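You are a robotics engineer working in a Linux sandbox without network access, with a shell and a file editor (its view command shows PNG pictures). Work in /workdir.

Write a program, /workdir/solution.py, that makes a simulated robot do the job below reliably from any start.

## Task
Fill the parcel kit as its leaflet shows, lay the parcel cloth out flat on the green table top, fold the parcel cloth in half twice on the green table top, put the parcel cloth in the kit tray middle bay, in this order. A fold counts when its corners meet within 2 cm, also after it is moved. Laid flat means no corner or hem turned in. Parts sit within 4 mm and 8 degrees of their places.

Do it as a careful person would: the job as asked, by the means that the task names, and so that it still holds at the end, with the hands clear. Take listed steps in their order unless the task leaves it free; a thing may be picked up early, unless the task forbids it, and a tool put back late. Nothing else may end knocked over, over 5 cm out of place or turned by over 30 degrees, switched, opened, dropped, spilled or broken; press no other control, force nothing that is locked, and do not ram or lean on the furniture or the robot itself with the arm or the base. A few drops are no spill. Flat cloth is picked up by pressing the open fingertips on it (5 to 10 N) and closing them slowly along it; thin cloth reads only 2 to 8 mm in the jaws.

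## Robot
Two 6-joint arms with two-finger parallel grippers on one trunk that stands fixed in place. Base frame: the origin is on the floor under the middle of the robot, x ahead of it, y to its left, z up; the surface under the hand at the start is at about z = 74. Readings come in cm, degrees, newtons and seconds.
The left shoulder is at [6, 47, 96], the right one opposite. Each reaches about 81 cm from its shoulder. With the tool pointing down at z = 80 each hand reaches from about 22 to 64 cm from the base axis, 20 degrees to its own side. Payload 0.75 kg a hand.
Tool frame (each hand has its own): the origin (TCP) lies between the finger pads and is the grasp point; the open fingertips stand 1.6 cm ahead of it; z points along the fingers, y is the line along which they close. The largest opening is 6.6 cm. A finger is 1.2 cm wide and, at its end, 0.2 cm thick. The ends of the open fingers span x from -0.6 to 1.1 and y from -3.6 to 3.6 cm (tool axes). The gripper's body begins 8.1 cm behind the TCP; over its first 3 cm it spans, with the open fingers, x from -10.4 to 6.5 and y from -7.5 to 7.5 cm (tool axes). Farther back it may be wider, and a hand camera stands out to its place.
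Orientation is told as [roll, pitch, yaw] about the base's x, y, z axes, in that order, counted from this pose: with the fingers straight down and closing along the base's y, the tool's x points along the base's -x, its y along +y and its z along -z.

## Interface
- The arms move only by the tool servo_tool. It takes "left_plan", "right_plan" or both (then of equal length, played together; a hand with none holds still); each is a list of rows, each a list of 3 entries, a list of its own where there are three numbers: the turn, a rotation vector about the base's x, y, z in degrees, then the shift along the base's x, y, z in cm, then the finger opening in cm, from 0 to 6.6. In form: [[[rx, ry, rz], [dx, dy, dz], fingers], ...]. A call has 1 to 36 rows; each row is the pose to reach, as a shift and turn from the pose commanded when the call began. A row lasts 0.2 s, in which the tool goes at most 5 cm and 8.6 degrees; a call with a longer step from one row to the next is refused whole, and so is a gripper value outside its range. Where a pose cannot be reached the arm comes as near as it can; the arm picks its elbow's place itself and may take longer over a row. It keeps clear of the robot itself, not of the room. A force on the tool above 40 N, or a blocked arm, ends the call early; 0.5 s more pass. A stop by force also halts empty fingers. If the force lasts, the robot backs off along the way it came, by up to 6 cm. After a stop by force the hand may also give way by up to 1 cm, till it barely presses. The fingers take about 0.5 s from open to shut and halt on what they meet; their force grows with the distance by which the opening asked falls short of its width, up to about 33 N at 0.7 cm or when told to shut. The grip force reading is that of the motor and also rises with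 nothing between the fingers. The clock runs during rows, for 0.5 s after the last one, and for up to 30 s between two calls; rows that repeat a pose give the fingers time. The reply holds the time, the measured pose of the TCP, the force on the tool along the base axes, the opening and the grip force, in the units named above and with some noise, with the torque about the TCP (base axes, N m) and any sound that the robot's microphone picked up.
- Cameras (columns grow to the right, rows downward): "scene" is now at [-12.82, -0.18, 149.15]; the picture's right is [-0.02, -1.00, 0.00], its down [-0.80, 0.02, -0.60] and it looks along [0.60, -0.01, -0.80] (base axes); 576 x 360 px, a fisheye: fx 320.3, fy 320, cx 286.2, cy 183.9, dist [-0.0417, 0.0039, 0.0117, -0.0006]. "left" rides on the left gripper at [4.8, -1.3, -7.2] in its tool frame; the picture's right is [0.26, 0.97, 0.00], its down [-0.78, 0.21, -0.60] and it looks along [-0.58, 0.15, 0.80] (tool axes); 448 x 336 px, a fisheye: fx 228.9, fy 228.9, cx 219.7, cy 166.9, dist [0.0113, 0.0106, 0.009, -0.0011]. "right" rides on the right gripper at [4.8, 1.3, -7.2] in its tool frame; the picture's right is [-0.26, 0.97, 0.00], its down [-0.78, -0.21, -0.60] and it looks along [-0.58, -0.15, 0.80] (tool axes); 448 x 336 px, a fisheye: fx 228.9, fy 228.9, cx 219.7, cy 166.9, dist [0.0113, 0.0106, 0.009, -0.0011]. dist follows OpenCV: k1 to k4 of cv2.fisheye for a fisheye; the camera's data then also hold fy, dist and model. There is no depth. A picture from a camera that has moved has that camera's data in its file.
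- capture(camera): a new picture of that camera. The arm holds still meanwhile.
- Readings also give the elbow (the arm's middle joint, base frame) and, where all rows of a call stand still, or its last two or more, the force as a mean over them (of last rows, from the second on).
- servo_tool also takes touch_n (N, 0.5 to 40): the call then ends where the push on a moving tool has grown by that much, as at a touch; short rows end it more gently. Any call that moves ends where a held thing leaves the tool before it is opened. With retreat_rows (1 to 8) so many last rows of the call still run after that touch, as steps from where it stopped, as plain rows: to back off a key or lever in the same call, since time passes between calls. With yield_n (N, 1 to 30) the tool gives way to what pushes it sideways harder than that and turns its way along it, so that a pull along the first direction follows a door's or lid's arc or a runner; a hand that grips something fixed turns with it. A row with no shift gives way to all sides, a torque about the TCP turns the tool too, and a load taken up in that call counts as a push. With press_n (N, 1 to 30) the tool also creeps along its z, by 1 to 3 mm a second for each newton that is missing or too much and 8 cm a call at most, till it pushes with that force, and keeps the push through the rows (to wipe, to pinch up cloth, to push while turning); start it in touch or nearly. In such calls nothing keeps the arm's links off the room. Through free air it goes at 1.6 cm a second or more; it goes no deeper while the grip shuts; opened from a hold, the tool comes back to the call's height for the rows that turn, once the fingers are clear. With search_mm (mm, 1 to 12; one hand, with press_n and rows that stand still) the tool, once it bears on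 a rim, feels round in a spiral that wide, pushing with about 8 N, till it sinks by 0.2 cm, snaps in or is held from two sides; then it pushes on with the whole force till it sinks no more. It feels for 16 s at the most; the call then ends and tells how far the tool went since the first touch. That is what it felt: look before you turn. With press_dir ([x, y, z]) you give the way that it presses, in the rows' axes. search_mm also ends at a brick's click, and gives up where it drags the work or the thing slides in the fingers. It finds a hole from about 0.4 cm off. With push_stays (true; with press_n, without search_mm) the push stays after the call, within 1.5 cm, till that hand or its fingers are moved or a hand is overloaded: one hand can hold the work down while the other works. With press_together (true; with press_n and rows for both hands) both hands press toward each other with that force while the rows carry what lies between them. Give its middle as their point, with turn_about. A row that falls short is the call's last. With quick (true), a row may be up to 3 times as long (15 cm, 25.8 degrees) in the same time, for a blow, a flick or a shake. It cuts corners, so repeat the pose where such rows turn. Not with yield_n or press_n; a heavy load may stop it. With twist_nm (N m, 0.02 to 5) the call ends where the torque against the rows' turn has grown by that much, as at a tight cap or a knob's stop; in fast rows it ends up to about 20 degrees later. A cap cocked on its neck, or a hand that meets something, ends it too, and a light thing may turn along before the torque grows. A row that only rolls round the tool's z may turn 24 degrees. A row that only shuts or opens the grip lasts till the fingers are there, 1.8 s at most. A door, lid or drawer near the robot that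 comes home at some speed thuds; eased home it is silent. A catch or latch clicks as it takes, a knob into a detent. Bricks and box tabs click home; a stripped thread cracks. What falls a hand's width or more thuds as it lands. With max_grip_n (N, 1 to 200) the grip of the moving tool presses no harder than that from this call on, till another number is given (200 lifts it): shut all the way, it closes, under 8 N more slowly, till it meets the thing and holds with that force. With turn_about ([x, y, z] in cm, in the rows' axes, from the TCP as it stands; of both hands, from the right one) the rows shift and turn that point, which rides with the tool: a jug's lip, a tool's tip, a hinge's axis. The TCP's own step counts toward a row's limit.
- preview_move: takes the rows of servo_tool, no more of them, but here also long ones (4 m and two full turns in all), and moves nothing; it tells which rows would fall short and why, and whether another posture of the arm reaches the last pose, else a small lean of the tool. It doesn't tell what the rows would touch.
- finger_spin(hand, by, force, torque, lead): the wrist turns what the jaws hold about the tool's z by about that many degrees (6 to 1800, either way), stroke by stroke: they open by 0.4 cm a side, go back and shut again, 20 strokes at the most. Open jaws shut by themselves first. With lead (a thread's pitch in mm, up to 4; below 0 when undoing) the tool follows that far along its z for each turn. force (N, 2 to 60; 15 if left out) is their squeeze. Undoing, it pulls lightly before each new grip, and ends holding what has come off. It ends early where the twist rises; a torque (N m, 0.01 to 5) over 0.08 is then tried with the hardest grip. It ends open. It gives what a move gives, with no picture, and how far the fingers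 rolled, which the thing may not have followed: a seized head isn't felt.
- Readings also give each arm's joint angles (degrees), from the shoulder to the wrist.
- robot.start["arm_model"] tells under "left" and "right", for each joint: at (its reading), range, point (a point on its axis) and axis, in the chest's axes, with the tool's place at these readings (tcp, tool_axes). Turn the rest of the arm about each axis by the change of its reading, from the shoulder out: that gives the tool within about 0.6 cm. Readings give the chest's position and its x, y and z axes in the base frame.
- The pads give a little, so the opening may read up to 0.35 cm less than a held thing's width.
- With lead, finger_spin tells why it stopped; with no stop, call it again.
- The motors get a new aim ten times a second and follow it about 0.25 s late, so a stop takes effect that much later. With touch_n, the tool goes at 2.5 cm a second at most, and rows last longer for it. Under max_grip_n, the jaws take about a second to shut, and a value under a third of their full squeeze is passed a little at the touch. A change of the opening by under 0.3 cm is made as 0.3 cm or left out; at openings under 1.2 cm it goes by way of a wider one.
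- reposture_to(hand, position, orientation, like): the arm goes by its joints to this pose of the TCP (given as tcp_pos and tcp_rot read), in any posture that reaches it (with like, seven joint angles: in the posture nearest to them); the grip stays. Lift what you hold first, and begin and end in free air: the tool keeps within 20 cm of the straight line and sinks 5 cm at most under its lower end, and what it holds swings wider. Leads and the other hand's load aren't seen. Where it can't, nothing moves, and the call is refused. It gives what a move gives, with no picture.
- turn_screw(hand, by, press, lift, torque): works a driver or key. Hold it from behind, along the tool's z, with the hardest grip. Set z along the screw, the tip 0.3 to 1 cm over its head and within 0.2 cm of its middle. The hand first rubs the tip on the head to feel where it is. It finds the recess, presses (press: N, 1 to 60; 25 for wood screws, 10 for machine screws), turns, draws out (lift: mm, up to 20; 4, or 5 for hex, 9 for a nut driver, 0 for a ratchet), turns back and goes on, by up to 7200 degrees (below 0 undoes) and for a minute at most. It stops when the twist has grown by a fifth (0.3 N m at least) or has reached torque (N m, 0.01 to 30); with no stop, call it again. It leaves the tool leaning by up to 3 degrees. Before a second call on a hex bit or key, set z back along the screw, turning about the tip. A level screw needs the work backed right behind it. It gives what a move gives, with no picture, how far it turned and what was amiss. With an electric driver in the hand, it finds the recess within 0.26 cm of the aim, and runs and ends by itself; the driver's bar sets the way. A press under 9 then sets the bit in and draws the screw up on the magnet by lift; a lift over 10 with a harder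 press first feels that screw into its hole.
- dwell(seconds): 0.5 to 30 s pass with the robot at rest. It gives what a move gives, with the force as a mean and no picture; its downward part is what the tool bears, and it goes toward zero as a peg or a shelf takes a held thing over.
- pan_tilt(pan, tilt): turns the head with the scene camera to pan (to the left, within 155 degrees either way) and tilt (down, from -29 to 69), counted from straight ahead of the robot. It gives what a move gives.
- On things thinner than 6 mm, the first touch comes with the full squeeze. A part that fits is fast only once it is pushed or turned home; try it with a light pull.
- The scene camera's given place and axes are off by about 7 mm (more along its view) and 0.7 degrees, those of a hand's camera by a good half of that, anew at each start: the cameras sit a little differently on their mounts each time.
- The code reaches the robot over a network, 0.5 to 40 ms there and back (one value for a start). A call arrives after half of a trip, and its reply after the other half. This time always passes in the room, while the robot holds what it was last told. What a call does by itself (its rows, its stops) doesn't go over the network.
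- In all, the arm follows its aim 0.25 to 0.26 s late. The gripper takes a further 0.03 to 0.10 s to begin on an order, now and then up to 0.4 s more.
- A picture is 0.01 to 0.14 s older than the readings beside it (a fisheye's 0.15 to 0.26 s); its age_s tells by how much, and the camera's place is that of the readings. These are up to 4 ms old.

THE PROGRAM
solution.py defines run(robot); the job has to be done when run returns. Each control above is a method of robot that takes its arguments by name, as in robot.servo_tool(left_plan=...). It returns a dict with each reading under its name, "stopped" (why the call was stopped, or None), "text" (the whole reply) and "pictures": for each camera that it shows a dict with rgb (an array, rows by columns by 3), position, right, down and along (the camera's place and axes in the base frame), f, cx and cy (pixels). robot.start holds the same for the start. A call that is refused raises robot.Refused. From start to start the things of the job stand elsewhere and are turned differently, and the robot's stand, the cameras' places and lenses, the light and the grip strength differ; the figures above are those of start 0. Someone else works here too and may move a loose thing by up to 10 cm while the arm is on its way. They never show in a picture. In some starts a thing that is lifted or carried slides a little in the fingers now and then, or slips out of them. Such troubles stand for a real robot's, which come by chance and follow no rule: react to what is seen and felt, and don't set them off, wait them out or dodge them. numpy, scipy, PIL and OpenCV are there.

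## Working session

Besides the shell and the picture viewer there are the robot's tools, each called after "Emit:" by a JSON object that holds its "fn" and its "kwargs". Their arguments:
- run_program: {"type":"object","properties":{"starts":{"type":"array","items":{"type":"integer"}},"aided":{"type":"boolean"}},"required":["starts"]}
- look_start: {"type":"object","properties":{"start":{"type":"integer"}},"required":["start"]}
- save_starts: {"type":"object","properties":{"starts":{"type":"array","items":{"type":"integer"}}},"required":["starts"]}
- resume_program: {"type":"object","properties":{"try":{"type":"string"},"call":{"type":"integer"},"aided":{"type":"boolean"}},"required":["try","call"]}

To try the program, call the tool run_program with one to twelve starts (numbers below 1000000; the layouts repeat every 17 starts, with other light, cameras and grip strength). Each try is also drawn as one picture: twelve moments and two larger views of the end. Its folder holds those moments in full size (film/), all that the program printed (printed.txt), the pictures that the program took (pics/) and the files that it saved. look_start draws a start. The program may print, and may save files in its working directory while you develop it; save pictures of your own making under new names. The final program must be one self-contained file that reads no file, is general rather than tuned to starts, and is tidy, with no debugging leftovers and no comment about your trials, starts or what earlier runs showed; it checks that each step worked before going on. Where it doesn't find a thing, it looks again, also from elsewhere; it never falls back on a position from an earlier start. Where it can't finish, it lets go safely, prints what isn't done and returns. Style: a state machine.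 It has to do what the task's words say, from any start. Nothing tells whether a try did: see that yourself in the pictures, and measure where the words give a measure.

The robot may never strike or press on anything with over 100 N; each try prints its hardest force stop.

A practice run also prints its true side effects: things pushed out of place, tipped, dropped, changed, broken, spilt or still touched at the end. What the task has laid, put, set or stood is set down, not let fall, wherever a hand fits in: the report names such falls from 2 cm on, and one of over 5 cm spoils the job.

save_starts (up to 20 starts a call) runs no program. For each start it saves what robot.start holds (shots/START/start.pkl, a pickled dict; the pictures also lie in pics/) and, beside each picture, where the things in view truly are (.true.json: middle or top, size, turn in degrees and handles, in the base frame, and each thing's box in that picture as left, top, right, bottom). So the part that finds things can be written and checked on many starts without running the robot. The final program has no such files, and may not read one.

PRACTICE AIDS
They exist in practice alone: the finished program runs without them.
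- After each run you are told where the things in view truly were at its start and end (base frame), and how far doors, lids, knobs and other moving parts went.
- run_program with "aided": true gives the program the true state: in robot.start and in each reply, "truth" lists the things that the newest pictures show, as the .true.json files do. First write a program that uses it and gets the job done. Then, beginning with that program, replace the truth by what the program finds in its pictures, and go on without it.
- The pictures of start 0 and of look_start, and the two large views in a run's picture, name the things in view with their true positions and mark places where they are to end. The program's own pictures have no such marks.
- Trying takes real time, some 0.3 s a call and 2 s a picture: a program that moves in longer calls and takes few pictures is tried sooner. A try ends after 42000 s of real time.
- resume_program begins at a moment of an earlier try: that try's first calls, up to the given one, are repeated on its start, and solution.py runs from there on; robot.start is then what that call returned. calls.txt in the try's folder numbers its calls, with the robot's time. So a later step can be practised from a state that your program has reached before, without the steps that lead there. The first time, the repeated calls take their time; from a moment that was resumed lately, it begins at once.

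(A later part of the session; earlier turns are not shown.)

```bash
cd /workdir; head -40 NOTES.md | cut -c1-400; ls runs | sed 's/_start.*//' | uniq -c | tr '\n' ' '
```

```text
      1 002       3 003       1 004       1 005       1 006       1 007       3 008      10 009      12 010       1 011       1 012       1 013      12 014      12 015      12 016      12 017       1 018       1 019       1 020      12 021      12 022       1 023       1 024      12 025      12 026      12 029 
```

```bash
cd /workdir; grep -av "TEXT" runs/029_start134/log.txt | cut -c1-220 | awk '/STATE take/{n++} n>=4' | head -120
```

```text
[78 185] STATE take CHECKPOINT 78 38.38 -58.37 184.80
[78 185] plan pink foam block P(36.09 22.59 78.00|x 0.7|z 0.000 0.000 1.000) 6.33 left (P(36.09 22.59 78.00|x -179.3|z -0.423 -0.005 -0.906) pass on)
[80 187] slab pink foam block 110 0.64 P(36.06 22.58 78.10|x 0.6|z -0.004 -0.001 1.000)
[80 187] spot pink foam block P(36.06 22.58 78.00|x 0.6|z 0.000 0.000 1.000) [-0.02 -0.01  0.  ] mine-true [-0.34 -0.02  0.  ] true [36.4, 22.6, 76.0] yaw -89.0 tilt 0
[82 192] grip pink foam block 4.68 5.20 [-0.1  0.   1.9]
[84 194] inspect pink foam block ((50 0.38 [-0.04  0.04  0.06] [ 0.45 -0.33 -0.06]) (61 0.46 [-0.03  0.06  0.08] [ 2.22 -0.47  0.97]))
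[84 194]    held True mine-true [-0.26 -0.03 -0.11] true [36.3, 22.7, 81.0] yaw -89.0 tilt 0
[84 194] did take min 10.13
[84 194] STATE pass on CHECKPOINT 84 36.08 -58.35 193.50
[86 197] inspect pink foam block ((59 0.45 [ 0.02 -0.   -0.03] [ 0.14 -0.23  0.22]) (59 0.45 [ 0.04  0.   -0.04] [ 0.87 -0.09  0.58]))
[86 197]    held False mine-true [-0.35 -0.08 -0.17] true [29.3, 5.0, 91.1] yaw -68.0 tilt 3
[89 207] pass 59 0.58 P(28.94 4.91 92.93|x 22.3|z -0.005 -0.004 1.000) P(28.83 4.80 92.94|x 22.1|z -0.013 -0.005 1.000)
[91 212] grip pink foam block 3.85 5.20 [-0.4 -3.7  1.1]
[94 220] did pass on min 11.66
[94 220] STATE seat CHECKPOINT 94 24.33 2.43 220.40
[95 220] inspect pink foam block ((47 0.51 [ 0.01 -0.03 -0.04] [ 0.22  0.05 -0.13]) (51 0.55 [-0.02 -0.02 -0.01] [ 1.14 -0.49  0.55]))
[95 220]    held False mine-true [-0.45 -0.05 -0.13] true [29.3, 4.8, 91.0] yaw -68.0 tilt 3
[95 220] vantage [ 4 -7  6] 1.52 23.34
[98 229] inspect pink foam block ((49 0.48 [ 0.03 -0.02 -0.04] [ 0.25 -0.05  0.01]) (48 0.48 [ 0.02 -0.02 -0.01] [ 1.   -0.52  0.45]))
[98 229]    held False mine-true [-0.47  0.03  0.08] true [37.6, -67.9, 87.9] yaw 90.0 tilt 2
[98 229] host 50 0.79 [-0.07  0.34  0.02] [-0.06 -0.05  0.54] mine-true [-0.27 -0.38  0.  ] true [33.8, -47.9, 75.5] yaw -90.0 tilt 0
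[101 236] lower [-0.06  0.05  0.02] [-0.5  0.3  3.2] 3.85
[103 240] lower [-0.09 -0.    0.03] [-5.7  2.5  2.8] 3.85
[104 240] inspect pink foam block ((51 0.50 [ 0.03 -0.01 -0.07] [0.17 0.1  0.07]) (51 0.51 [ 0.03  0.   -0.08] [ 0.44 -0.08  0.27]))
[104 240]    held False mine-true [-0.39  0.01  0.06] true [33.6, -60.5, 77.2] yaw 90.0 tilt 2
[104 240] feet [-1.84 -1.64]
[108 246] lower [ 0.1  -0.06  0.08] [-1.8 -0.5  3.7] 4.03
[109 248] learn: outlier right [-0.01  0.6  -0.66  0.04  0.46  0.21]
[110 248] slab pink foam block 110 0.72 P(33.34 -60.62 78.57|x 179.9|z -0.001 0.003 1.000)
[110 248] shows True P(33.34 -60.62 78.40|x 179.9|z 0.000 0.000 1.000) P(33.45 -60.51 78.40|x -0.1|z 0.000 0.000 1.000)
[110 248] seated pink foam block mine-true [-0.36 -0.02  0.  ] true [33.7, -60.6, 76.4] yaw 90.0 tilt 0
[110 248] did seat min 13.97
[110 248] STATE take CHECKPOINT 110 24.19 -60.70 247.90
[110 248] plan thread reel P(43.97 1.50 74.01|x 0.0|z -0.000 -0.000 1.000) 0.60 right (P(44.03 1.60 79.85|x -120.0|z 0.129 0.224 -0.966) seat)
[112 253] track thread reel 0.80 ((0.82 (43.80 0.90) 1.00))
[112 253] spot thread reel P(44.01 1.58 74.00|x 0.0|z -0.000 0.000 1.000) [ 0.05  0.07 -0.01] mine-true [-0.29 -0.02  0.  ] true [44.3, 1.6, 77.1] yaw -8.0 tilt 0
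[114 258] grip thread reel 3.31 3.36 [0.6 1.4 0.9]
[115 260] learn: outlier right [ 0.02  1.47 -0.41  0.08  0.37 -0.33]
[116 260] inspect thread reel ((38 0.63 0.84 [-0.05  0.03 -0.03] [-0.55  0.75  0.15]) (38 0.64 0.86 [-0.06  0.04 -0.13] [-0.28 -0.81  0.11]))
[116 260]    held False mine-true [-0.25  0.06 -0.03] true [44.2, 1.3, 80.8] yaw -8.0 tilt 2
[116 260] did take min 14.49
[116 260] STATE seat CHECKPOINT 116 24.17 2.05 259.60
[118 265] inspect thread reel ((41 0.68 0.88 [ 0.01  0.06 -0.04] [-0.73  1.1   0.2 ]) (39 0.65 0.84 [ 0.03  0.06 -0.06] [-0.8   1.47  0.22]))
[118 265]    held False mine-true [-0.4  -0.06  0.06] true [42.7, -35.1, 85.2] yaw -38.0 tilt 2
[118 265] host 27 0.53 [-0.01 -0.46 -0.06] [-0.02  0.09 -0.72] mine-true [-0.42  0.44  0.  ] true [33.7, -35.7, 76.4] yaw 90.0 tilt 0
[121 270] lower [-0.05  0.04  0.04] [0.5 0.5 1.8] 3.31
[122 271] lower [ 0.01 -0.04  0.02] [0.4 1.5 3.4] 3.31
[123 272] lower [-0.   -0.04  0.05] [1.3 0.8 2.9] 3.31
[124 274] lower [0.06 0.03 0.04] [1.  0.3 5.4] 3.31
[127 277] shows thread reel 0.73 0.61
[127 277] seated thread reel mine-true [-0.43 -0.14  0.  ] true [42.7, -35.6, 77.5] yaw -38.0 tilt 0
[127 277] did seat min 15.70
[127 277] STATE take CHECKPOINT 127 24.16 -35.16 277.30
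[127 277] plan thread reel P(43.32 37.53 74.01|x -0.0|z -0.000 0.000 1.000) 4.60 left (P(43.50 37.43 79.81|x 150.0|z 0.000 0.000 -1.000) set down)
[130 284] track thread reel 0.78 ((0.82 (42.90 37.70) 1.00))
[130 284] spot thread reel P(43.24 37.46 74.00|x 0.0|z 0.000 -0.000 1.000) [-0.08 -0.07 -0.  ] mine-true [-0.26 -0.04  0.  ] true [43.5, 37.5, 77.1] yaw -130.0 tilt 0
[132 289] grip thread reel 3.28 3.36 [ 0.3 -0.2  3.9]
[134 290] inspect thread reel ((31 0.65 0.84 [ 0.03  0.03 -0.01] [0.14 0.24 0.  ]) (30 0.67 0.86 [ 0.05  0.02 -0.04] [ 0.04 -0.    0.  ]))
[134 290]    held False mine-true [-0.31 -0.01  0.07] true [43.5, 37.5, 81.9] yaw -130.0 tilt 0
[134 290] did take min 16.31
[134 290] STATE set down CHECKPOINT 134 43.65 -58.39 290.30
[136 294] inspect thread reel ((26 0.55 0.74 [ 0.06  0.01 -0.01] [0.21 0.32 0.  ]) (25 0.57 0.75 [ 0.06  0.03 -0.02] [-0.14  0.3  -0.  ]))
[136 294]    held False mine-true [-0.36  0.07 -0.1 ] true [30.2, 1.5, 80.3] yaw -145.0 tilt 1
[136 294] ground 0 34
[138 297] set down P(30.00 1.50 74.00|x -15.0|z 0.000 0.000 1.000) [ 0.02  0.03 -0.08] [-2.9  5.4  1.6] P(30.14 1.32 79.69|x 134.9|z 0.005 0.000 -1.000)
[140 301] did set down min 16.82
[140 301] STATE take CHECKPOINT 140 30.40 -58.41 300.70
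[140 301] plan thread reel P(30.00 1.50 74.00|x -15.0|z 0.000 0.000 1.000) 0.17 right (P(30.05 1.69 79.80|x -105.0|z 0.000 0.000 -1.000) seat)
[143 313] track thread reel 0.68 ((0.74 (29.80 1.10) 1.00))
[143 313] spot thread reel P(30.12 1.46 74.00|x -0.0|z 0.000 0.000 1.000) [ 0.12 -0.04  0.  ] mine-true [-0.28  0.06  0.  ] true [30.4, 1.4, 77.1] yaw -145.0 tilt 0
[145 318] grip thread reel 3.28 3.36 [-1.8 -5.   3.5]
[147 319] inspect thread reel ((27 0.59 0.77 [ 0.03 -0.    0.01] [0.11 0.41 0.  ]) (33 0.69 0.87 [0.04 0.   0.01] [0.01 0.45 0.  ]))
[147 319]    held False mine-true [-0.36  0.02  0.1 ] true [30.6, 1.4, 81.8] yaw -145.0 tilt 0
[147 319] did take min 17.64
[147 319] STATE seat CHECKPOINT 147 24.03 1.94 319.40
[149 323] inspect thread reel ((28 0.64 0.75 [ 0.07  0.01 -0.  ] [-0.11  0.77 -0.  ]) (31 0.67 0.77 [ 0.06 -0.03  0.06] [0.01 1.45 0.  ]))
[149 323]    held False mine-true [-0.39 -0.05  0.06] true [24.7, -35.7, 84.7] yaw 155.0 tilt 0
[149 323] host 59 0.59 [ 0.09 -0.01 -0.25] [ 0.    0.03 -0.34] mine-true [-0.43 -0.12  0.  ] true [33.7, -35.6, 76.4] yaw 90.0 tilt 0
[150 325] learn: outlier right [-0.38  0.47  0.28  0.31 -0.16 -0.8 ]
[154 329] lower [-0.12 -0.1  -0.2 ] [-1.1  1.   2.3] 3.28
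[155 331] lower [-0.09 -0.09 -0.15] [ 2.1 -0.5  2.6] 3.28
[156 332] lower [-0.09 -0.12 -0.18] [ 0.5 -0.5  2.7] 3.28
[157 333] lower [-0.13 -0.09 -0.12] [ 1.1 -0.1  3.8] 3.28
[160 337] shows thread reel 0.71 0.43
[160 337] seated thread reel mine-true [-0.25  0.05  0.  ] true [24.6, -35.7, 77.5] yaw 155.0 tilt 0
[160 337] did seat min 19.05
[160 337] STATE take CHECKPOINT 160 23.97 -35.21 337.10
[160 337] plan gum bottle P(38.41 -25.86 74.00|x -0.0|z -0.000 -0.000 1.000) 0.56 right (P(38.51 -26.04 79.50|x 120.0|z 0.000 0.000 -1.000) seat)
[162 341] track gum bottle 0.66 ((0.74 (38.00 -25.30) 1.00))
[162 341] spot gum bottle P(38.38 -25.91 74.00|x 0.0|z -0.000 0.000 1.000) [-0.03 -0.05  0.  ] mine-true [-0.32 -0.21  0.05] true [38.7, -25.7, 77.9] yaw 80.0 tilt 0
[164 345] grip gum bottle 2.99 3.20 [ 1.5 -0.3  4.7]
[166 347] inspect gum bottle ((34 0.58 0.77 [-0.02 -0.03 -0.02] [-0.24  0.7   0.  ]) (35 0.64 0.82 [ 0.   -0.01 -0.16] [-0.06 -0.45  0.  ]))
[166 347]    held False mine-true [-0.43 -0.21  0.05] true [38.7, -25.8, 82.9] yaw 80.0 tilt 0
[166 347] did take min 19.51
[166 347] STATE seat CHECKPOINT 166 23.95 -25.81 347.00
[168 351] inspect gum bottle ((35 0.56 0.74 [ 0.02 -0.02 -0.03] [-0.19  0.83  0.  ]) (34 0.61 0.78 [ 0.03  0.   -0.1 ] [-0.16  0.22  0.  ]))
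[168 351]    held False mine-true [-0.36 -0.13  0.03] true [36.6, -35.6, 85.2] yaw 109.0 tilt 1
[168 351] host 64 0.72 [-0.06  0.01 -0.08] [ 0.   -0.03 -0.12] mine-true [-0.35 -0.02  0.  ] true [33.7, -35.7, 76.4] yaw 90.0 tilt 0
[171 355] learn: outlier right [-0.09  0.01 -0.23  0.22  0.41 -0.52]
[174 358] lower [0.01 0.04 0.02] [ 0.5 -0.2  1.9] 2.99
[175 359] lower [0.05 0.02 0.03] [0.9 0.5 2.9] 2.99
[176 361] lower [0.04 0.05 0.05] [0.9 0.1 1.8] 2.99
[177 362] lower [-0.09  0.    0.01] [-3.  -1.2  2. ] 2.99
[180 365] shows gum bottle 0.67 0.49
[180 365] seated gum bottle mine-true [-0.3  -0.14  0.05] true [36.6, -35.6, 78.3] yaw 110.0 tilt 0
[180 365] did seat min 20.59
[180 365] STATE take CHECKPOINT 180 23.93 -35.56 365.40
[180 365] plan gum bottle P(21.59 7.75 74.00|x -0.0|z 0.000 0.000 1.000) 3.91 right (P(21.40 7.70 79.50|x 15.0|z 0.000 0.000 -1.000) seat)
[183 374] track gum bottle 0.60 ((0.74 (22.20 7.80) 1.00))
[183 374] spot gum bottle P(21.64 7.84 74.00|x -0.0|z -0.000 -0.000 1.000) [ 0.04  0.09 -0.  ] mine-true [-0.26  0.04  0.05] true [21.9, 7.8, 77.9] yaw -46.0 tilt 0
[185 379] grip gum bottle 2.99 3.20 [-0.8 -6.7  2.7]
[187 381] inspect gum bottle ((32 0.62 0.78 [-0.03  0.02  0.01] [-0.29  0.22  0.  ]) (32 0.60 0.77 [-0.03  0.02  0.06] [-0.41  0.63  0.  ]))
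[187 381]    held False mine-true [-0.4   0.02 -0.05] true [21.9, 7.7, 82.4] yaw -46.0 tilt 1
[187 381] did take min 21.23
[187 381] STATE seat CHECKPOINT 187 23.92 8.10 381.10
[189 388] inspect gum bottle ((36 0.68 0.83 [-0.01  0.03  0.01] [-0.43  0.38  0.  ]) (39 0.71 0.86 [-0.02  0.03  0.07] [-0.49  0.95  0.  ]))
[189 388]    held False mine-true [-0.43 -0.08  0.15] true [30.8, -35.6, 84.9] yaw -92.0 tilt 1
[189 388] host 42 0.71 [-0.02 -0.03  0.17] [ 0.13 -0.08  0.56] mine-true [-0.3  -0.11  0.  ] true [33.6, -35.6, 76.4] yaw 90.0 tilt 0
[195 394] lower [-0.02  0.    0.01] [-0.3  1.   2. ] 2.99
[196 396] lower [-0.07 -0.05 -0.07] [0.1 0.5 2.7] 2.99
```

```bash
cd /workdir; grep -av "TEXT" runs/029_start134/log.txt | cut -c1-200 | awk '/plan wax/{n++} n>=1' | grep -v "inspect\|held \|lower\|learn" | head -70
```

```text
[242 466] plan wax stick P(26.33 -19.66 74.80|x -36.4|z 0.616 0.787 0.000) 1.13 right (P(30.87 -13.86 75.90|x -128.0|z -0.354 -0.452 -0.819) set down)
[244 473] track wax stick 0.86 ((0.86 (26.20 -19.60) 0.00))
[244 473] spot wax stick P(26.32 -19.77 74.80|x 144.4|z 0.615 0.788 -0.000) [-0.01 -0.11  0.01] mine-true [-0.41 -0.22  0.  ] true [29.5, -16.0, 74.8] yaw -128.0 tilt 90
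[246 478] grip wax stick 1.51 1.60 [5.9 8.1 0. ]
[248 480] did take min 26.87
[248 480] STATE set down CHECKPOINT 248 23.87 -13.56 479.50
[250 487] ground 0 4
[252 490] set down P(30.00 -18.00 74.00|x 135.0|z 0.000 0.000 1.000) [ 0.1   0.09 -0.04] [-1.4 -0.3  1.6] P(30.62 -18.60 81.20|x -43.9|z -0.585 0.540 -0.605)
[254 493] did set down min 27.59
[254 493] STATE take CHECKPOINT 254 23.87 -22.19 493.40
[254 493] plan wax stick P(30.00 -18.00 74.00|x 135.0|z 0.000 0.000 1.000) 0.53 right (P(29.86 -17.86 81.80|x -45.0|z 0.000 0.000 -1.000) seat)
[256 498] track wax stick 0.60 ((0.70 (30.20 -18.00) 1.00))
[256 498] spot wax stick P(30.16 -18.15 74.00|x 133.1|z 0.000 -0.000 1.000) [ 0.16 -0.15 -0.  ] mine-true [-0.44 -0.15 -0.  ] true [30.6, -18.0, 78.5] yaw 137.0 tilt 179
[258 502] grip wax stick 1.51 1.60 [-0.2  0.1  4.2]
[260 504] did take min 28.09
[260 504] STATE seat CHECKPOINT 260 23.87 -17.50 504.10
[262 512] host 48 0.61 [0.05 0.02 0.12] [-0.06 -0.1  -0.09] mine-true [-0.47 -0.07  0.  ] true [33.7, -60.5, 76.4] yaw 90.0 tilt 0
[274 526] shows wax stick 0.84 0.69
[274 526] seated wax stick mine-true [-0.37 -0.1   0.  ] true [38.3, -60.5, 78.9] yaw 5.0 tilt 180
[274 526] did seat min 30.03
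[274 526] STATE take CHECKPOINT 274 23.87 -60.76 526.50
[274 526] plan wax stick P(19.10 -9.78 74.80|x -131.3|z 0.109 0.994 -0.000) 8.72 right (P(20.61 -2.67 76.43|x -87.8|z -0.417 -0.298 -0.858) set down)
[276 534] track wax stick 0.76 ((0.64 (18.80 -9.50) 0.00))
[276 534] spot wax stick P(19.29 -9.73 74.80|x 10.6|z 0.094 0.996 0.000) [0.19 0.05 0.  ] mine-true [-0.29  0.05  0.  ] true [20.0, -5.3, 74.8] yaw -95.0 tilt 90
[278 538] grip wax stick 0.00 1.60 [ 0.5  0.3 -1.6]
[280 542] RETRY the fingers shut to 0.0 cm, not on the wax stick
[280 542] STATE recover CHECKPOINT 280 23.87 -0.02 541.50
[283 550] slab kit tray 68 0.23 P(33.06 -41.86 77.55|x -0.3|z 0.005 0.001 1.000)
[283 550] survey ((wax stick 0.66 (45.70 -69.50)) (wax stick 0.52 (44.30 -68.10)) (wax stick 0.49 (41.00 -64.20)) (wax stick 0.47 (47.00 -70.80)) (wax stick 0.30 (46.10 -73.40)))
[283 550] did recover min 31.01
[283 550] STATE take CHECKPOINT 283 23.87 -58.26 549.50
[283 550] plan wax stick P(45.62 -69.49 74.80|x -99.0|z -0.634 0.774 -0.000) 1.25 right (P(44.50 -68.12 75.96|x 129.3|z -0.217 0.265 -0.940) set down)
[285 554] track wax stick 0.01 ()
[285 554] RETRY the wax stick is not where it was
[285 554] STATE recover CHECKPOINT 285 23.87 -70.28 554.00
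[288 559] slab kit tray 76 0.26 P(32.93 -47.64 77.57|x -0.2|z 0.001 0.006 1.000)
[288 559] survey ((wax stick 0.65 (45.70 -69.50)) (wax stick 0.51 (44.30 -68.10)) (wax stick 0.49 (41.00 -64.20)) (wax stick 0.46 (47.00 -70.80)) (wax stick 0.30 (46.10 -73.40)))
[288 559] did recover min 31.39
[288 559] STATE take CHECKPOINT 288 23.87 -58.32 559.10
[288 559] plan wax stick P(46.33 -70.20 74.80|x 48.5|z -0.665 0.746 0.000) 1.16 right (P(45.15 -68.87 75.96|x 131.7|z -0.228 0.255 -0.940) set down)
[290 564] track wax stick 0.00 ()
[290 564] RETRY the wax stick is not where it was
[290 564] STATE recover CHECKPOINT 290 23.87 -70.86 563.50
[293 569] slab kit tray 75 0.26 P(32.97 -47.61 77.63|x -0.2|z 0.002 0.007 1.000)
[293 569] survey ((wax stick 0.65 (45.70 -69.50)) (wax stick 0.51 (44.30 -68.10)) (wax stick 0.48 (41.00 -64.20)) (wax stick 0.46 (47.00 -70.80)) (wax stick 0.30 (46.10 -73.40)))
[293 569] did recover min 31.78
[293 569] STATE take CHECKPOINT 293 23.87 -58.36 568.60
[293 569] plan wax stick P(46.22 -69.95 74.80|x 92.3|z -0.670 0.742 0.000) 1.16 right (P(45.04 -68.63 75.96|x 132.1|z -0.229 0.254 -0.940) set down)
[295 573] track wax stick -0.00 ()
[295 573] RETRY the wax stick is not where it was
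[295 573] STATE recover CHECKPOINT 295 23.87 -70.68 572.90
[298 578] slab kit tray 78 0.27 P(32.83 -47.60 77.67|x -0.2|z -0.002 0.008 1.000)
[298 578] survey ((wax stick 0.65 (45.70 -69.50)) (wax stick 0.51 (44.30 -68.10)) (wax stick 0.49 (41.00 -64.20)) (wax stick 0.47 (47.00 -70.80)) (wax stick 0.30 (46.10 -73.40)))
[298 578] did recover min 32.15
[298 578] STATE take CHECKPOINT 298 23.87 -58.18 578.20
[298 578] plan wax stick P(44.68 -68.53 74.80|x 168.2|z -0.619 0.786 0.000) 2.38 right (P(43.67 -67.24 75.90|x 128.2|z -0.355 0.451 -0.819) set down)
[300 582] track wax stick 0.00 ()
[300 582] RETRY the wax stick is not where it was
[300 582] STATE recover CHECKPOINT 300 23.87 -70.49 582.50
[303 588] slab kit tray 76 0.26 P(32.85 -47.65 77.57|x -0.1|z -0.002 0.009 1.000)
[303 588] survey ((wax stick 0.65 (45.70 -69.50)) (wax stick 0.51 (44.30 -68.10)) (wax stick 0.49 (41.00 -64.20)) (wax stick 0.47 (47.00 -70.80)) (wax stick 0.30 (46.10 -73.40)))
[303 588] did recover min 32.57
[303 588] STATE take CHECKPOINT 303 23.87 -58.18 587.90
[303 588] plan wax stick P(46.43 -70.13 74.80|x 55.4|z -0.688 0.726 0.000) 1.16 right (P(45.21 -68.84 75.96|x 133.5|z -0.235 0.248 -0.940) set down)
[305 592] track wax stick 0.00 ()
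[305 592] RETRY the wax stick is not where it was
[305 592] STATE recover CHECKPOINT 305 23.87 -70.65 592.20
[308 597] slab kit tray 79 0.27 P(32.95 -47.69 77.52|x -0.1|z -0.001 0.011 1.000)
[308 597] survey ((wax stick 0.65 (45.70 -69.50)) (wax stick 0.52 (44.30 -68.10)) (wax stick 0.49 (41.00 -64.20)) (wax stick 0.47 (47.00 -70.80)) (wax stick 0.30 (46.10 -73.40)))
[308 597] did recover min 32.97
```

```bash
cd /workdir; sed -n 1,260p src/f_kit.py
```

```text
# ---------------------------------------------------------------- filling the kit

class Slot:
    """A place for a shape in a host, whose top is the rim of that place."""

    def __init__(self, shape, host, place):
        self.shape, self.host, self.place, self.thing = shape, host, place, None
        self.spins = np.arange(0, 360, 180 if isinstance(shape, Block) else 90 if shape.sides == 4 else 15)

    @property
    def T(self):
        return self.host.T @ pose(self.place)


def wide(shape):
    return min(OPEN, shape.width + 2.2)


def holds(arm, shape):
    return -shape.give < arm.width - shape.width < 0.35


def grasps(shape, T):
    """Tool poses that hold a shape lying or standing at T, their costs, and a label for how it sits in the hand."""
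    if isinstance(shape, Block):
        along, yaw, pitch = mesh(np.arange(-8, 9, 2), (0, 180), (-40, -25, -12, 0, 12, 25, 35)).T
        poses = pose(along[:, None] * X, tool(yaw, pitch))
        poses[:, 2, 3] = (-1.1 if T[2, 3] > shape.top + 0.2 else -1.7) - lowest_tip(poses)
        return T @ poses, np.abs(along) / 3 + np.abs(pitch - 5) / 40, np.arange(len(poses))
    if T[2, 2] > 0.9:
        yaws = heading(T[:, 0]) + np.arange(0, 360, 90 if shape.sides == 4 else 15)
        yaw, pitch = mesh(yaws, (-75, -60, -52, -45, -37, -30, -15, 0, 15, 30, 45)).T
        poses = pose(apply(T, shape.grip * Z), tool(yaw, pitch)) @ pose((-0.2, 0, -0.3))
        return poses, (pitch / 30) ** 2 + 0.3 * (pitch < 0) + 2.5 * (pitch > 20), pitch
    height, yaw, pitch, roll = mesh((shape.grip - 0.7, shape.length / 2 + 0.5), heading(T[:, 2]) + np.array([0, 180]),
                                    (-60, -45, -35, -20, 0, 20, 35), (0, -12, 12, -24, 24)).T
    poses = pose(apply(T, height[:, None] * Z), tool(yaw, 0, roll) @ turn(1, pitch)) @ pose((-0.2, 0, -0.7))
    surface = T[2, 3] - shape.profile[0, 1]
    sunk = np.maximum(0, surface + 0.25 - lowest_tip(poses, 0.8 * wide(shape)))
    poses[:, :3, 3] += sunk[:, None] * (Z + np.tan(np.radians(roll))[:, None] * -turn(2, yaw)[..., 1])
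    costs = np.abs(pitch) / 90 + (shape.grip - height) / 8 + (roll / 12) ** 2
    return poses, costs, 1000 * height + yaw + pitch / 1000


def gripped(shape, held):
    """The pose in the hand once the fingers have squared it up."""
    axis = held[:3, 0 if isinstance(shape, Block) else 2]
    R = swing(axis, unit(axis * (1, 0, 1))) @ held[:3, :3]
    if isinstance(shape, Block):
        R = swing(R[:, 1], np.sign(R[1, 1]) * Y) @ R
    elif shape.sides == 4:
        R = R @ turn(2, wrap(heading(R[1]), 90))
    return pose(pos(held) * (1, 0, 1), R)


def carried(shape, before, after):
    """The level move that takes a shape from one pose to the other, or None if it is a large one."""
    if abs(before[2, 2] - after[2, 2]) > 0.3 or abs(before[2, 3] - after[2, 3]) > 0.6:
        return None
    if isinstance(shape, Block):
        centre, spin = np.zeros(3), wrap(heading(after[:, 0]) - heading(before[:, 0]), 180)
    elif before[2, 2] < 0.9:
        centre = shape.length / 2 * Z
        spin = wrap(heading(after[:, 2]) - heading(before[:, 2]), 180 if shape.reversible else 360)
    else:
        centre, spin = np.zeros(3), wrap(heading(after[:, 0]) - heading(before[:, 0]), 90) * (shape.sides == 4)
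    a, b = apply(before, centre), apply(after, centre)
    return pose(b, turn(2, spin)) @ pose(-a) if norm(b - a) < 1.5 and abs(spin) < 20 else None


class Kit:
    """Takes the blocks and parts and seats them, in the leaflet's order."""

    def __init__(self, rig, finder):
        self.rig, self.finder = rig, finder
        self.shunned = []
        self.slots = [Slot(shape, finder.tray, (0, side * TRAY.SIDE_BAY, TRAY.FLOOR + 4))
                      for shape, side in ((BLACK, 1), (PINK, -1))]
        for shape, block, holes in ((REEL, finder.black, (0, 3)), (BOTTLE, finder.black, (1, 2)),
                                    (CANDLE, finder.pink, (0, 4)), (WAX, finder.pink, (1, 3)), (SEAL, finder.pink, (2,))):
            self.slots += [Slot(shape, block, (block.shape.holes[k][0], 0, -4)) for k in holes]

    @property
    def slot(self):
        return next((slot for slot in self.slots if not slot.thing), None)

    # ------------------------------------------------------------ planning

    def picks(self, arm, thing):
        """The best (cost, tool pose, pose in the hand) for each way to hold the thing, cheapest first."""
        shape, best = thing.shape, {}
        variants = [thing.T]
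        if not thing.standing and shape.reversible:
            variants.append(thing.T @ pose(shape.length * Z, turn(0, 180)))
        for k, T in enumerate(variants):
            poses, costs, labels = grasps(shape, T)
            costs = costs + self.rig.effort(arm, poses, backed(poses, 7), wide(shape), [thing])
            for n in np.argsort(costs)[:np.isfinite(costs).sum()]:
                if (k, labels[n]) not in best:
                    best[k, labels[n]] = costs[n], poses[n], gripped(shape, inv(poses[n]) @ T)
        return sorted(best.values(), key=lambda entry: entry[0])

    def seat_pose(self, held, spins):
        poses = self.slot.T @ pose(R=turn(2, spins)) @ inv(held)
        poses[..., 2, 3] += np.maximum(0.05, self.slot.host.T[2, 3] + 0.25 - lowest_tip(poses))
        return poses

    def seating(self, helds):
        """For each pose in the right hand, the cost and the spin of the best way to seat it."""
        slot = self.slot
        poses = self.seat_pose(np.array(helds)[:, None], slot.spins).reshape(-1, 4, 4)
        costs = self.rig.effort(self.rig.right, poses, shifted(poses, 7 * Z), min(OPEN, slot.shape.width + 1.0),
                            [slot.host, self.finder.tray])
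        costs = (costs + 20 * (poses[:, 2, 2] > -0.75)).reshape(len(helds), -1)
        return costs.min(1), slot.spins[costs.argmin(1)]

    def free_spots(self, thing):
        """Spots on the table for a thing, their costs and the room around them, best first."""
        finder = self.finder
        spots = mesh(np.arange(24, 58, 1.5), np.arange(-45, 45, 1.5))
        others = [t for t in self.rig.things if t.T is not None and t is not thing]
        room = np.min([t.distance(on_table(spots, 1.0)) - 1.5 * (t is finder.cloth) for t in others]
                      + [norm(spots - spot) - 2 for spot in self.shunned]
                      + [TRAY.beside(finder.tray.T, spots), spots[:, 0] - finder.front + 3], 0)
        reach = norm(spots - self.rig.right.shoulder[:2])
        costs = (np.maximum(0, reach - 55) / 4 + 3 * (reach > 68) + np.maximum(0, 7 - room) ** 2 / 8
                 + np.maximum(0, 29 - spots[:, 0]) / 6 + norm(spots - thing.middle[:2]) / 100)
        if thing.shape is not self.slot.shape:
            costs += 5 * (norm(spots - thing.middle[:2]) < 10)
        order = np.argsort(np.where(room > 2.8, costs, np.inf))[:(room > 2.8).sum()]
        return spots[order], costs[order], room[order]

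    def staging(self, arm, thing, held, free):
        """The cost and the thing's pose for the best free spot from which the right hand can take it."""
        shape, (spots, costs, room) = thing.shape, free
        postures = [(0, 2.8, pose(4 * Z))] if isinstance(shape, Block) else [
            (0, 2.8, np.eye(4)), (8, 6.5, shifted(shape.lying((0, 0), 0), -TABLE * Z))]
        for extra, need, posture in postures:
            grasp = posture @ inv(held)
            if grasp[2, 2] > -0.2 or lowest_tip(grasp) < -0.4:
                continue
            roomy = np.flatnonzero(room > need)
            for batch in (roomy[:12], roomy[12:80:2], roomy[80::4]):
                index, spins = mesh(batch, np.arange(0, 360, 15)).T
                places = pose(on_table(spots[index]), turn(2, spins))
                able = np.flatnonzero(arm.ik(places @ grasp)[1] > 4)
                if isinstance(shape, Block):
                    able = able[self.finder.vacant(apply(places[able] @ posture, shape.skin)[..., :2], thing)]
                able = able[::1 + len(able) // 150]
                poses = places[able] @ grasp
                total = costs[index[able]] + self.rig.effort(arm, poses, backed(poses, 7), wide(shape), [thing])
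                if np.isfinite(total).any():
                    return extra + total.min(), places[able[total.argmin()]] @ posture
        return np.inf, None

    def handover(self, block, left_ways):
        """The best (cost, left way, block's pose in the air, pose in the right hand) for passing a block on."""
        left, right = self.rig.arms
        poses, costs, _ = grasps(block.shape, np.eye(4))
        costs = costs + self.seating(inv(poses))[0]
        x, y, z, yaw = mesh((33, 29, 38), (0, -5, 5), (93, 97), np.arange(0, 360, 22.5)).T
        stages = pose(np.c_[x, y, z], turn(2, yaw))
        takers = [(costs[k], poses[k], right.hand(poses[k]), right.ik(stages @ poses[k])[1] > 1)
                  for k in np.argsort(costs)[:np.isfinite(costs).sum()]]
        givers = [(way, left.hand(inv(way[2])), left.ik(stages @ inv(way[2]))[1] > 1) for way in left_ways]
        pairs = sorted(itertools.product(givers, takers), key=lambda pair: pair[0][0][0] + pair[1][0])
        for (way, left_hand, left_able), (cost, taking, right_hand, right_able) in pairs:
            giving, near = inv(way[2]), stages[left_able & right_able]
            if not len(near) or norm(pos(giving) - pos(taking)) < 5 or apart(left_hand, right_hand) < 2.5:
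                continue
            efforts = sum(self.rig.effort(arm, near @ T, backed(near @ T, 8), OPEN, [block])
                          for arm, T in ((left, giving), (right, taking)))
            for k in np.argsort(efforts)[:4]:
                if np.isfinite(efforts[k]) and apart(left.balls(near[k] @ giving, OPEN),
                                                     right.balls(near[k] @ taking, OPEN)) > 2.2:
                    return way[0] + cost + efforts[k], way, near[k], inv(taking)
        return np.inf, None, None, None

    def plan(self, thing):
        """The cheapest (cost, arm, tool pose, next state) with which to take a thing."""
        left, right = self.rig.arms
        wanted = thing.shape is self.slot.shape
        detour = 4 * thing.standing + 6 * thing.handled
        ways = {right: self.picks(right, thing)}
        plans = [(np.inf, None, None, None)]
        if wanted and thing.standing and ways[right]:
            extras = self.seating([held for _, _, held in ways[right]])[0]
            plans += [(cost + extra, right, T, "seat") for (cost, T, _), extra in zip(ways[right], extras)]
        best = min(plans, key=lambda p: p[0])
        if best[0] < max(detour, 1):
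            return best
        ways[left] = self.picks(left, thing)
        if wanted and isinstance(thing.shape, Block):
            cost, way, _, _ = self.handover(thing, ways[left])
            if cost + 2 < best[0]:
                best = (cost + 2, left, way[1], "pass on")
            detour += 20
        free = self.free_spots(thing)
        for cost, T, held, arm in sorted((way + (arm,) for arm in ways for way in ways[arm]), key=lambda w: w[0])[:40]:
            if cost + detour + 0.5 < best[0]:
                total = cost + detour + self.staging(arm, thing, held, free)[0]
                best = min(best, (total, arm, T, "set down"), key=lambda p: p[0])
        return best

    def options(self):
        """The things for the next slot, then the same after a closer look, then those that stand in their way."""
        rig, finder = self.rig, self.finder
        loose = [t for t in finder.loose([finder.black, finder.pink] + finder.parts) if t.T is not None]
        wanted = sorted((t for t in loose if t.shape is self.slot.shape),
                        key=lambda t: norm(t.middle - rig.right.shoulder) + 30 * (not t.standing))
        if not wanted:
            raise Retry(f"no {self.slot.shape.name} is in sight")
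        yield from wanted
        for thing in wanted:
            if not thing.standing and thing.middle[0] < STAND[1, 0] + 4:
                self.draw_clear(thing)
            arm = min(rig.arms, key=lambda arm: norm(arm.shoulder - thing.middle))
            goal = rig.viewpoint(arm, thing.middle, 24, pitches=(-15, 0, -30, 15, -45))
            if goal is not None:
                rig.park(rig.other(arm))
                arm.grip = OPEN
                rig.go(arm, goal)
                self.spot(arm, thing)
                yield thing
        yield from sorted((t for t in loose if t not in wanted), key=lambda t: t.distance(wanted[0].middle))[:3]

    def choose(self):
        """The thing to take next, and its plan."""
        for thing in self.options():
            plan = self.plan(thing)
            log('plan', thing.shape.name, thing.T, plan[0], plan[1] and plan[1].name, plan[2:])  # DBG
            if plan[1]:
                return thing, plan
        raise Retry(f"no hand can get at the {self.slot.shape.name}")

    # ------------------------------------------------------------ taking

    def draw_clear(self, thing):
        """Drags a lying part away from the robot's stand, with the fingertips on its top."""
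        hands = Hands(self.rig, thing)
        way = thing.middle + thing.shape.profile[0, 1] * Z + np.outer((0, 2.5, 5), X)
        _, plan = min((hands.plan({arm: Touch.skid(way, np.full(3, heading(way[0] - arm.shoulder) + 90), 0, 30)})
                       for arm in self.rig.arms), key=lambda entry: entry[0])
        log('draw clear', plan and list(plan[0].values()))  # DBG
        if plan:
            hands.hover(plan[0], dict.fromkeys(plan[0], 0))
            hands.drag(plan, 5)
            thing.T = shifted(thing.T, way[-1] - way[0])

    def spot(self, arm, thing):
        """Measures with this hand's camera where a thing on the table is now."""
        finder, view = self.finder, self.rig.picture(arm)
        before = thing.T  # DBG
        if not (finder.track(thing, [view]) if isinstance(thing.shape, Part) else finder.find_block(thing, view)):
            snap('lost', view, [(thing.shape, before)])  # DBG
            finder.lose(thing)
            raise Retry(f"the {thing.shape.name} is not where it was")
        log('spot', thing.shape.name, thing.T, pos(thing.T) - pos(before), dbg.truth(thing)); snap('spot', view, [(thing.shape, thing.T)])  # DBG
        finder.refresh(view)
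```

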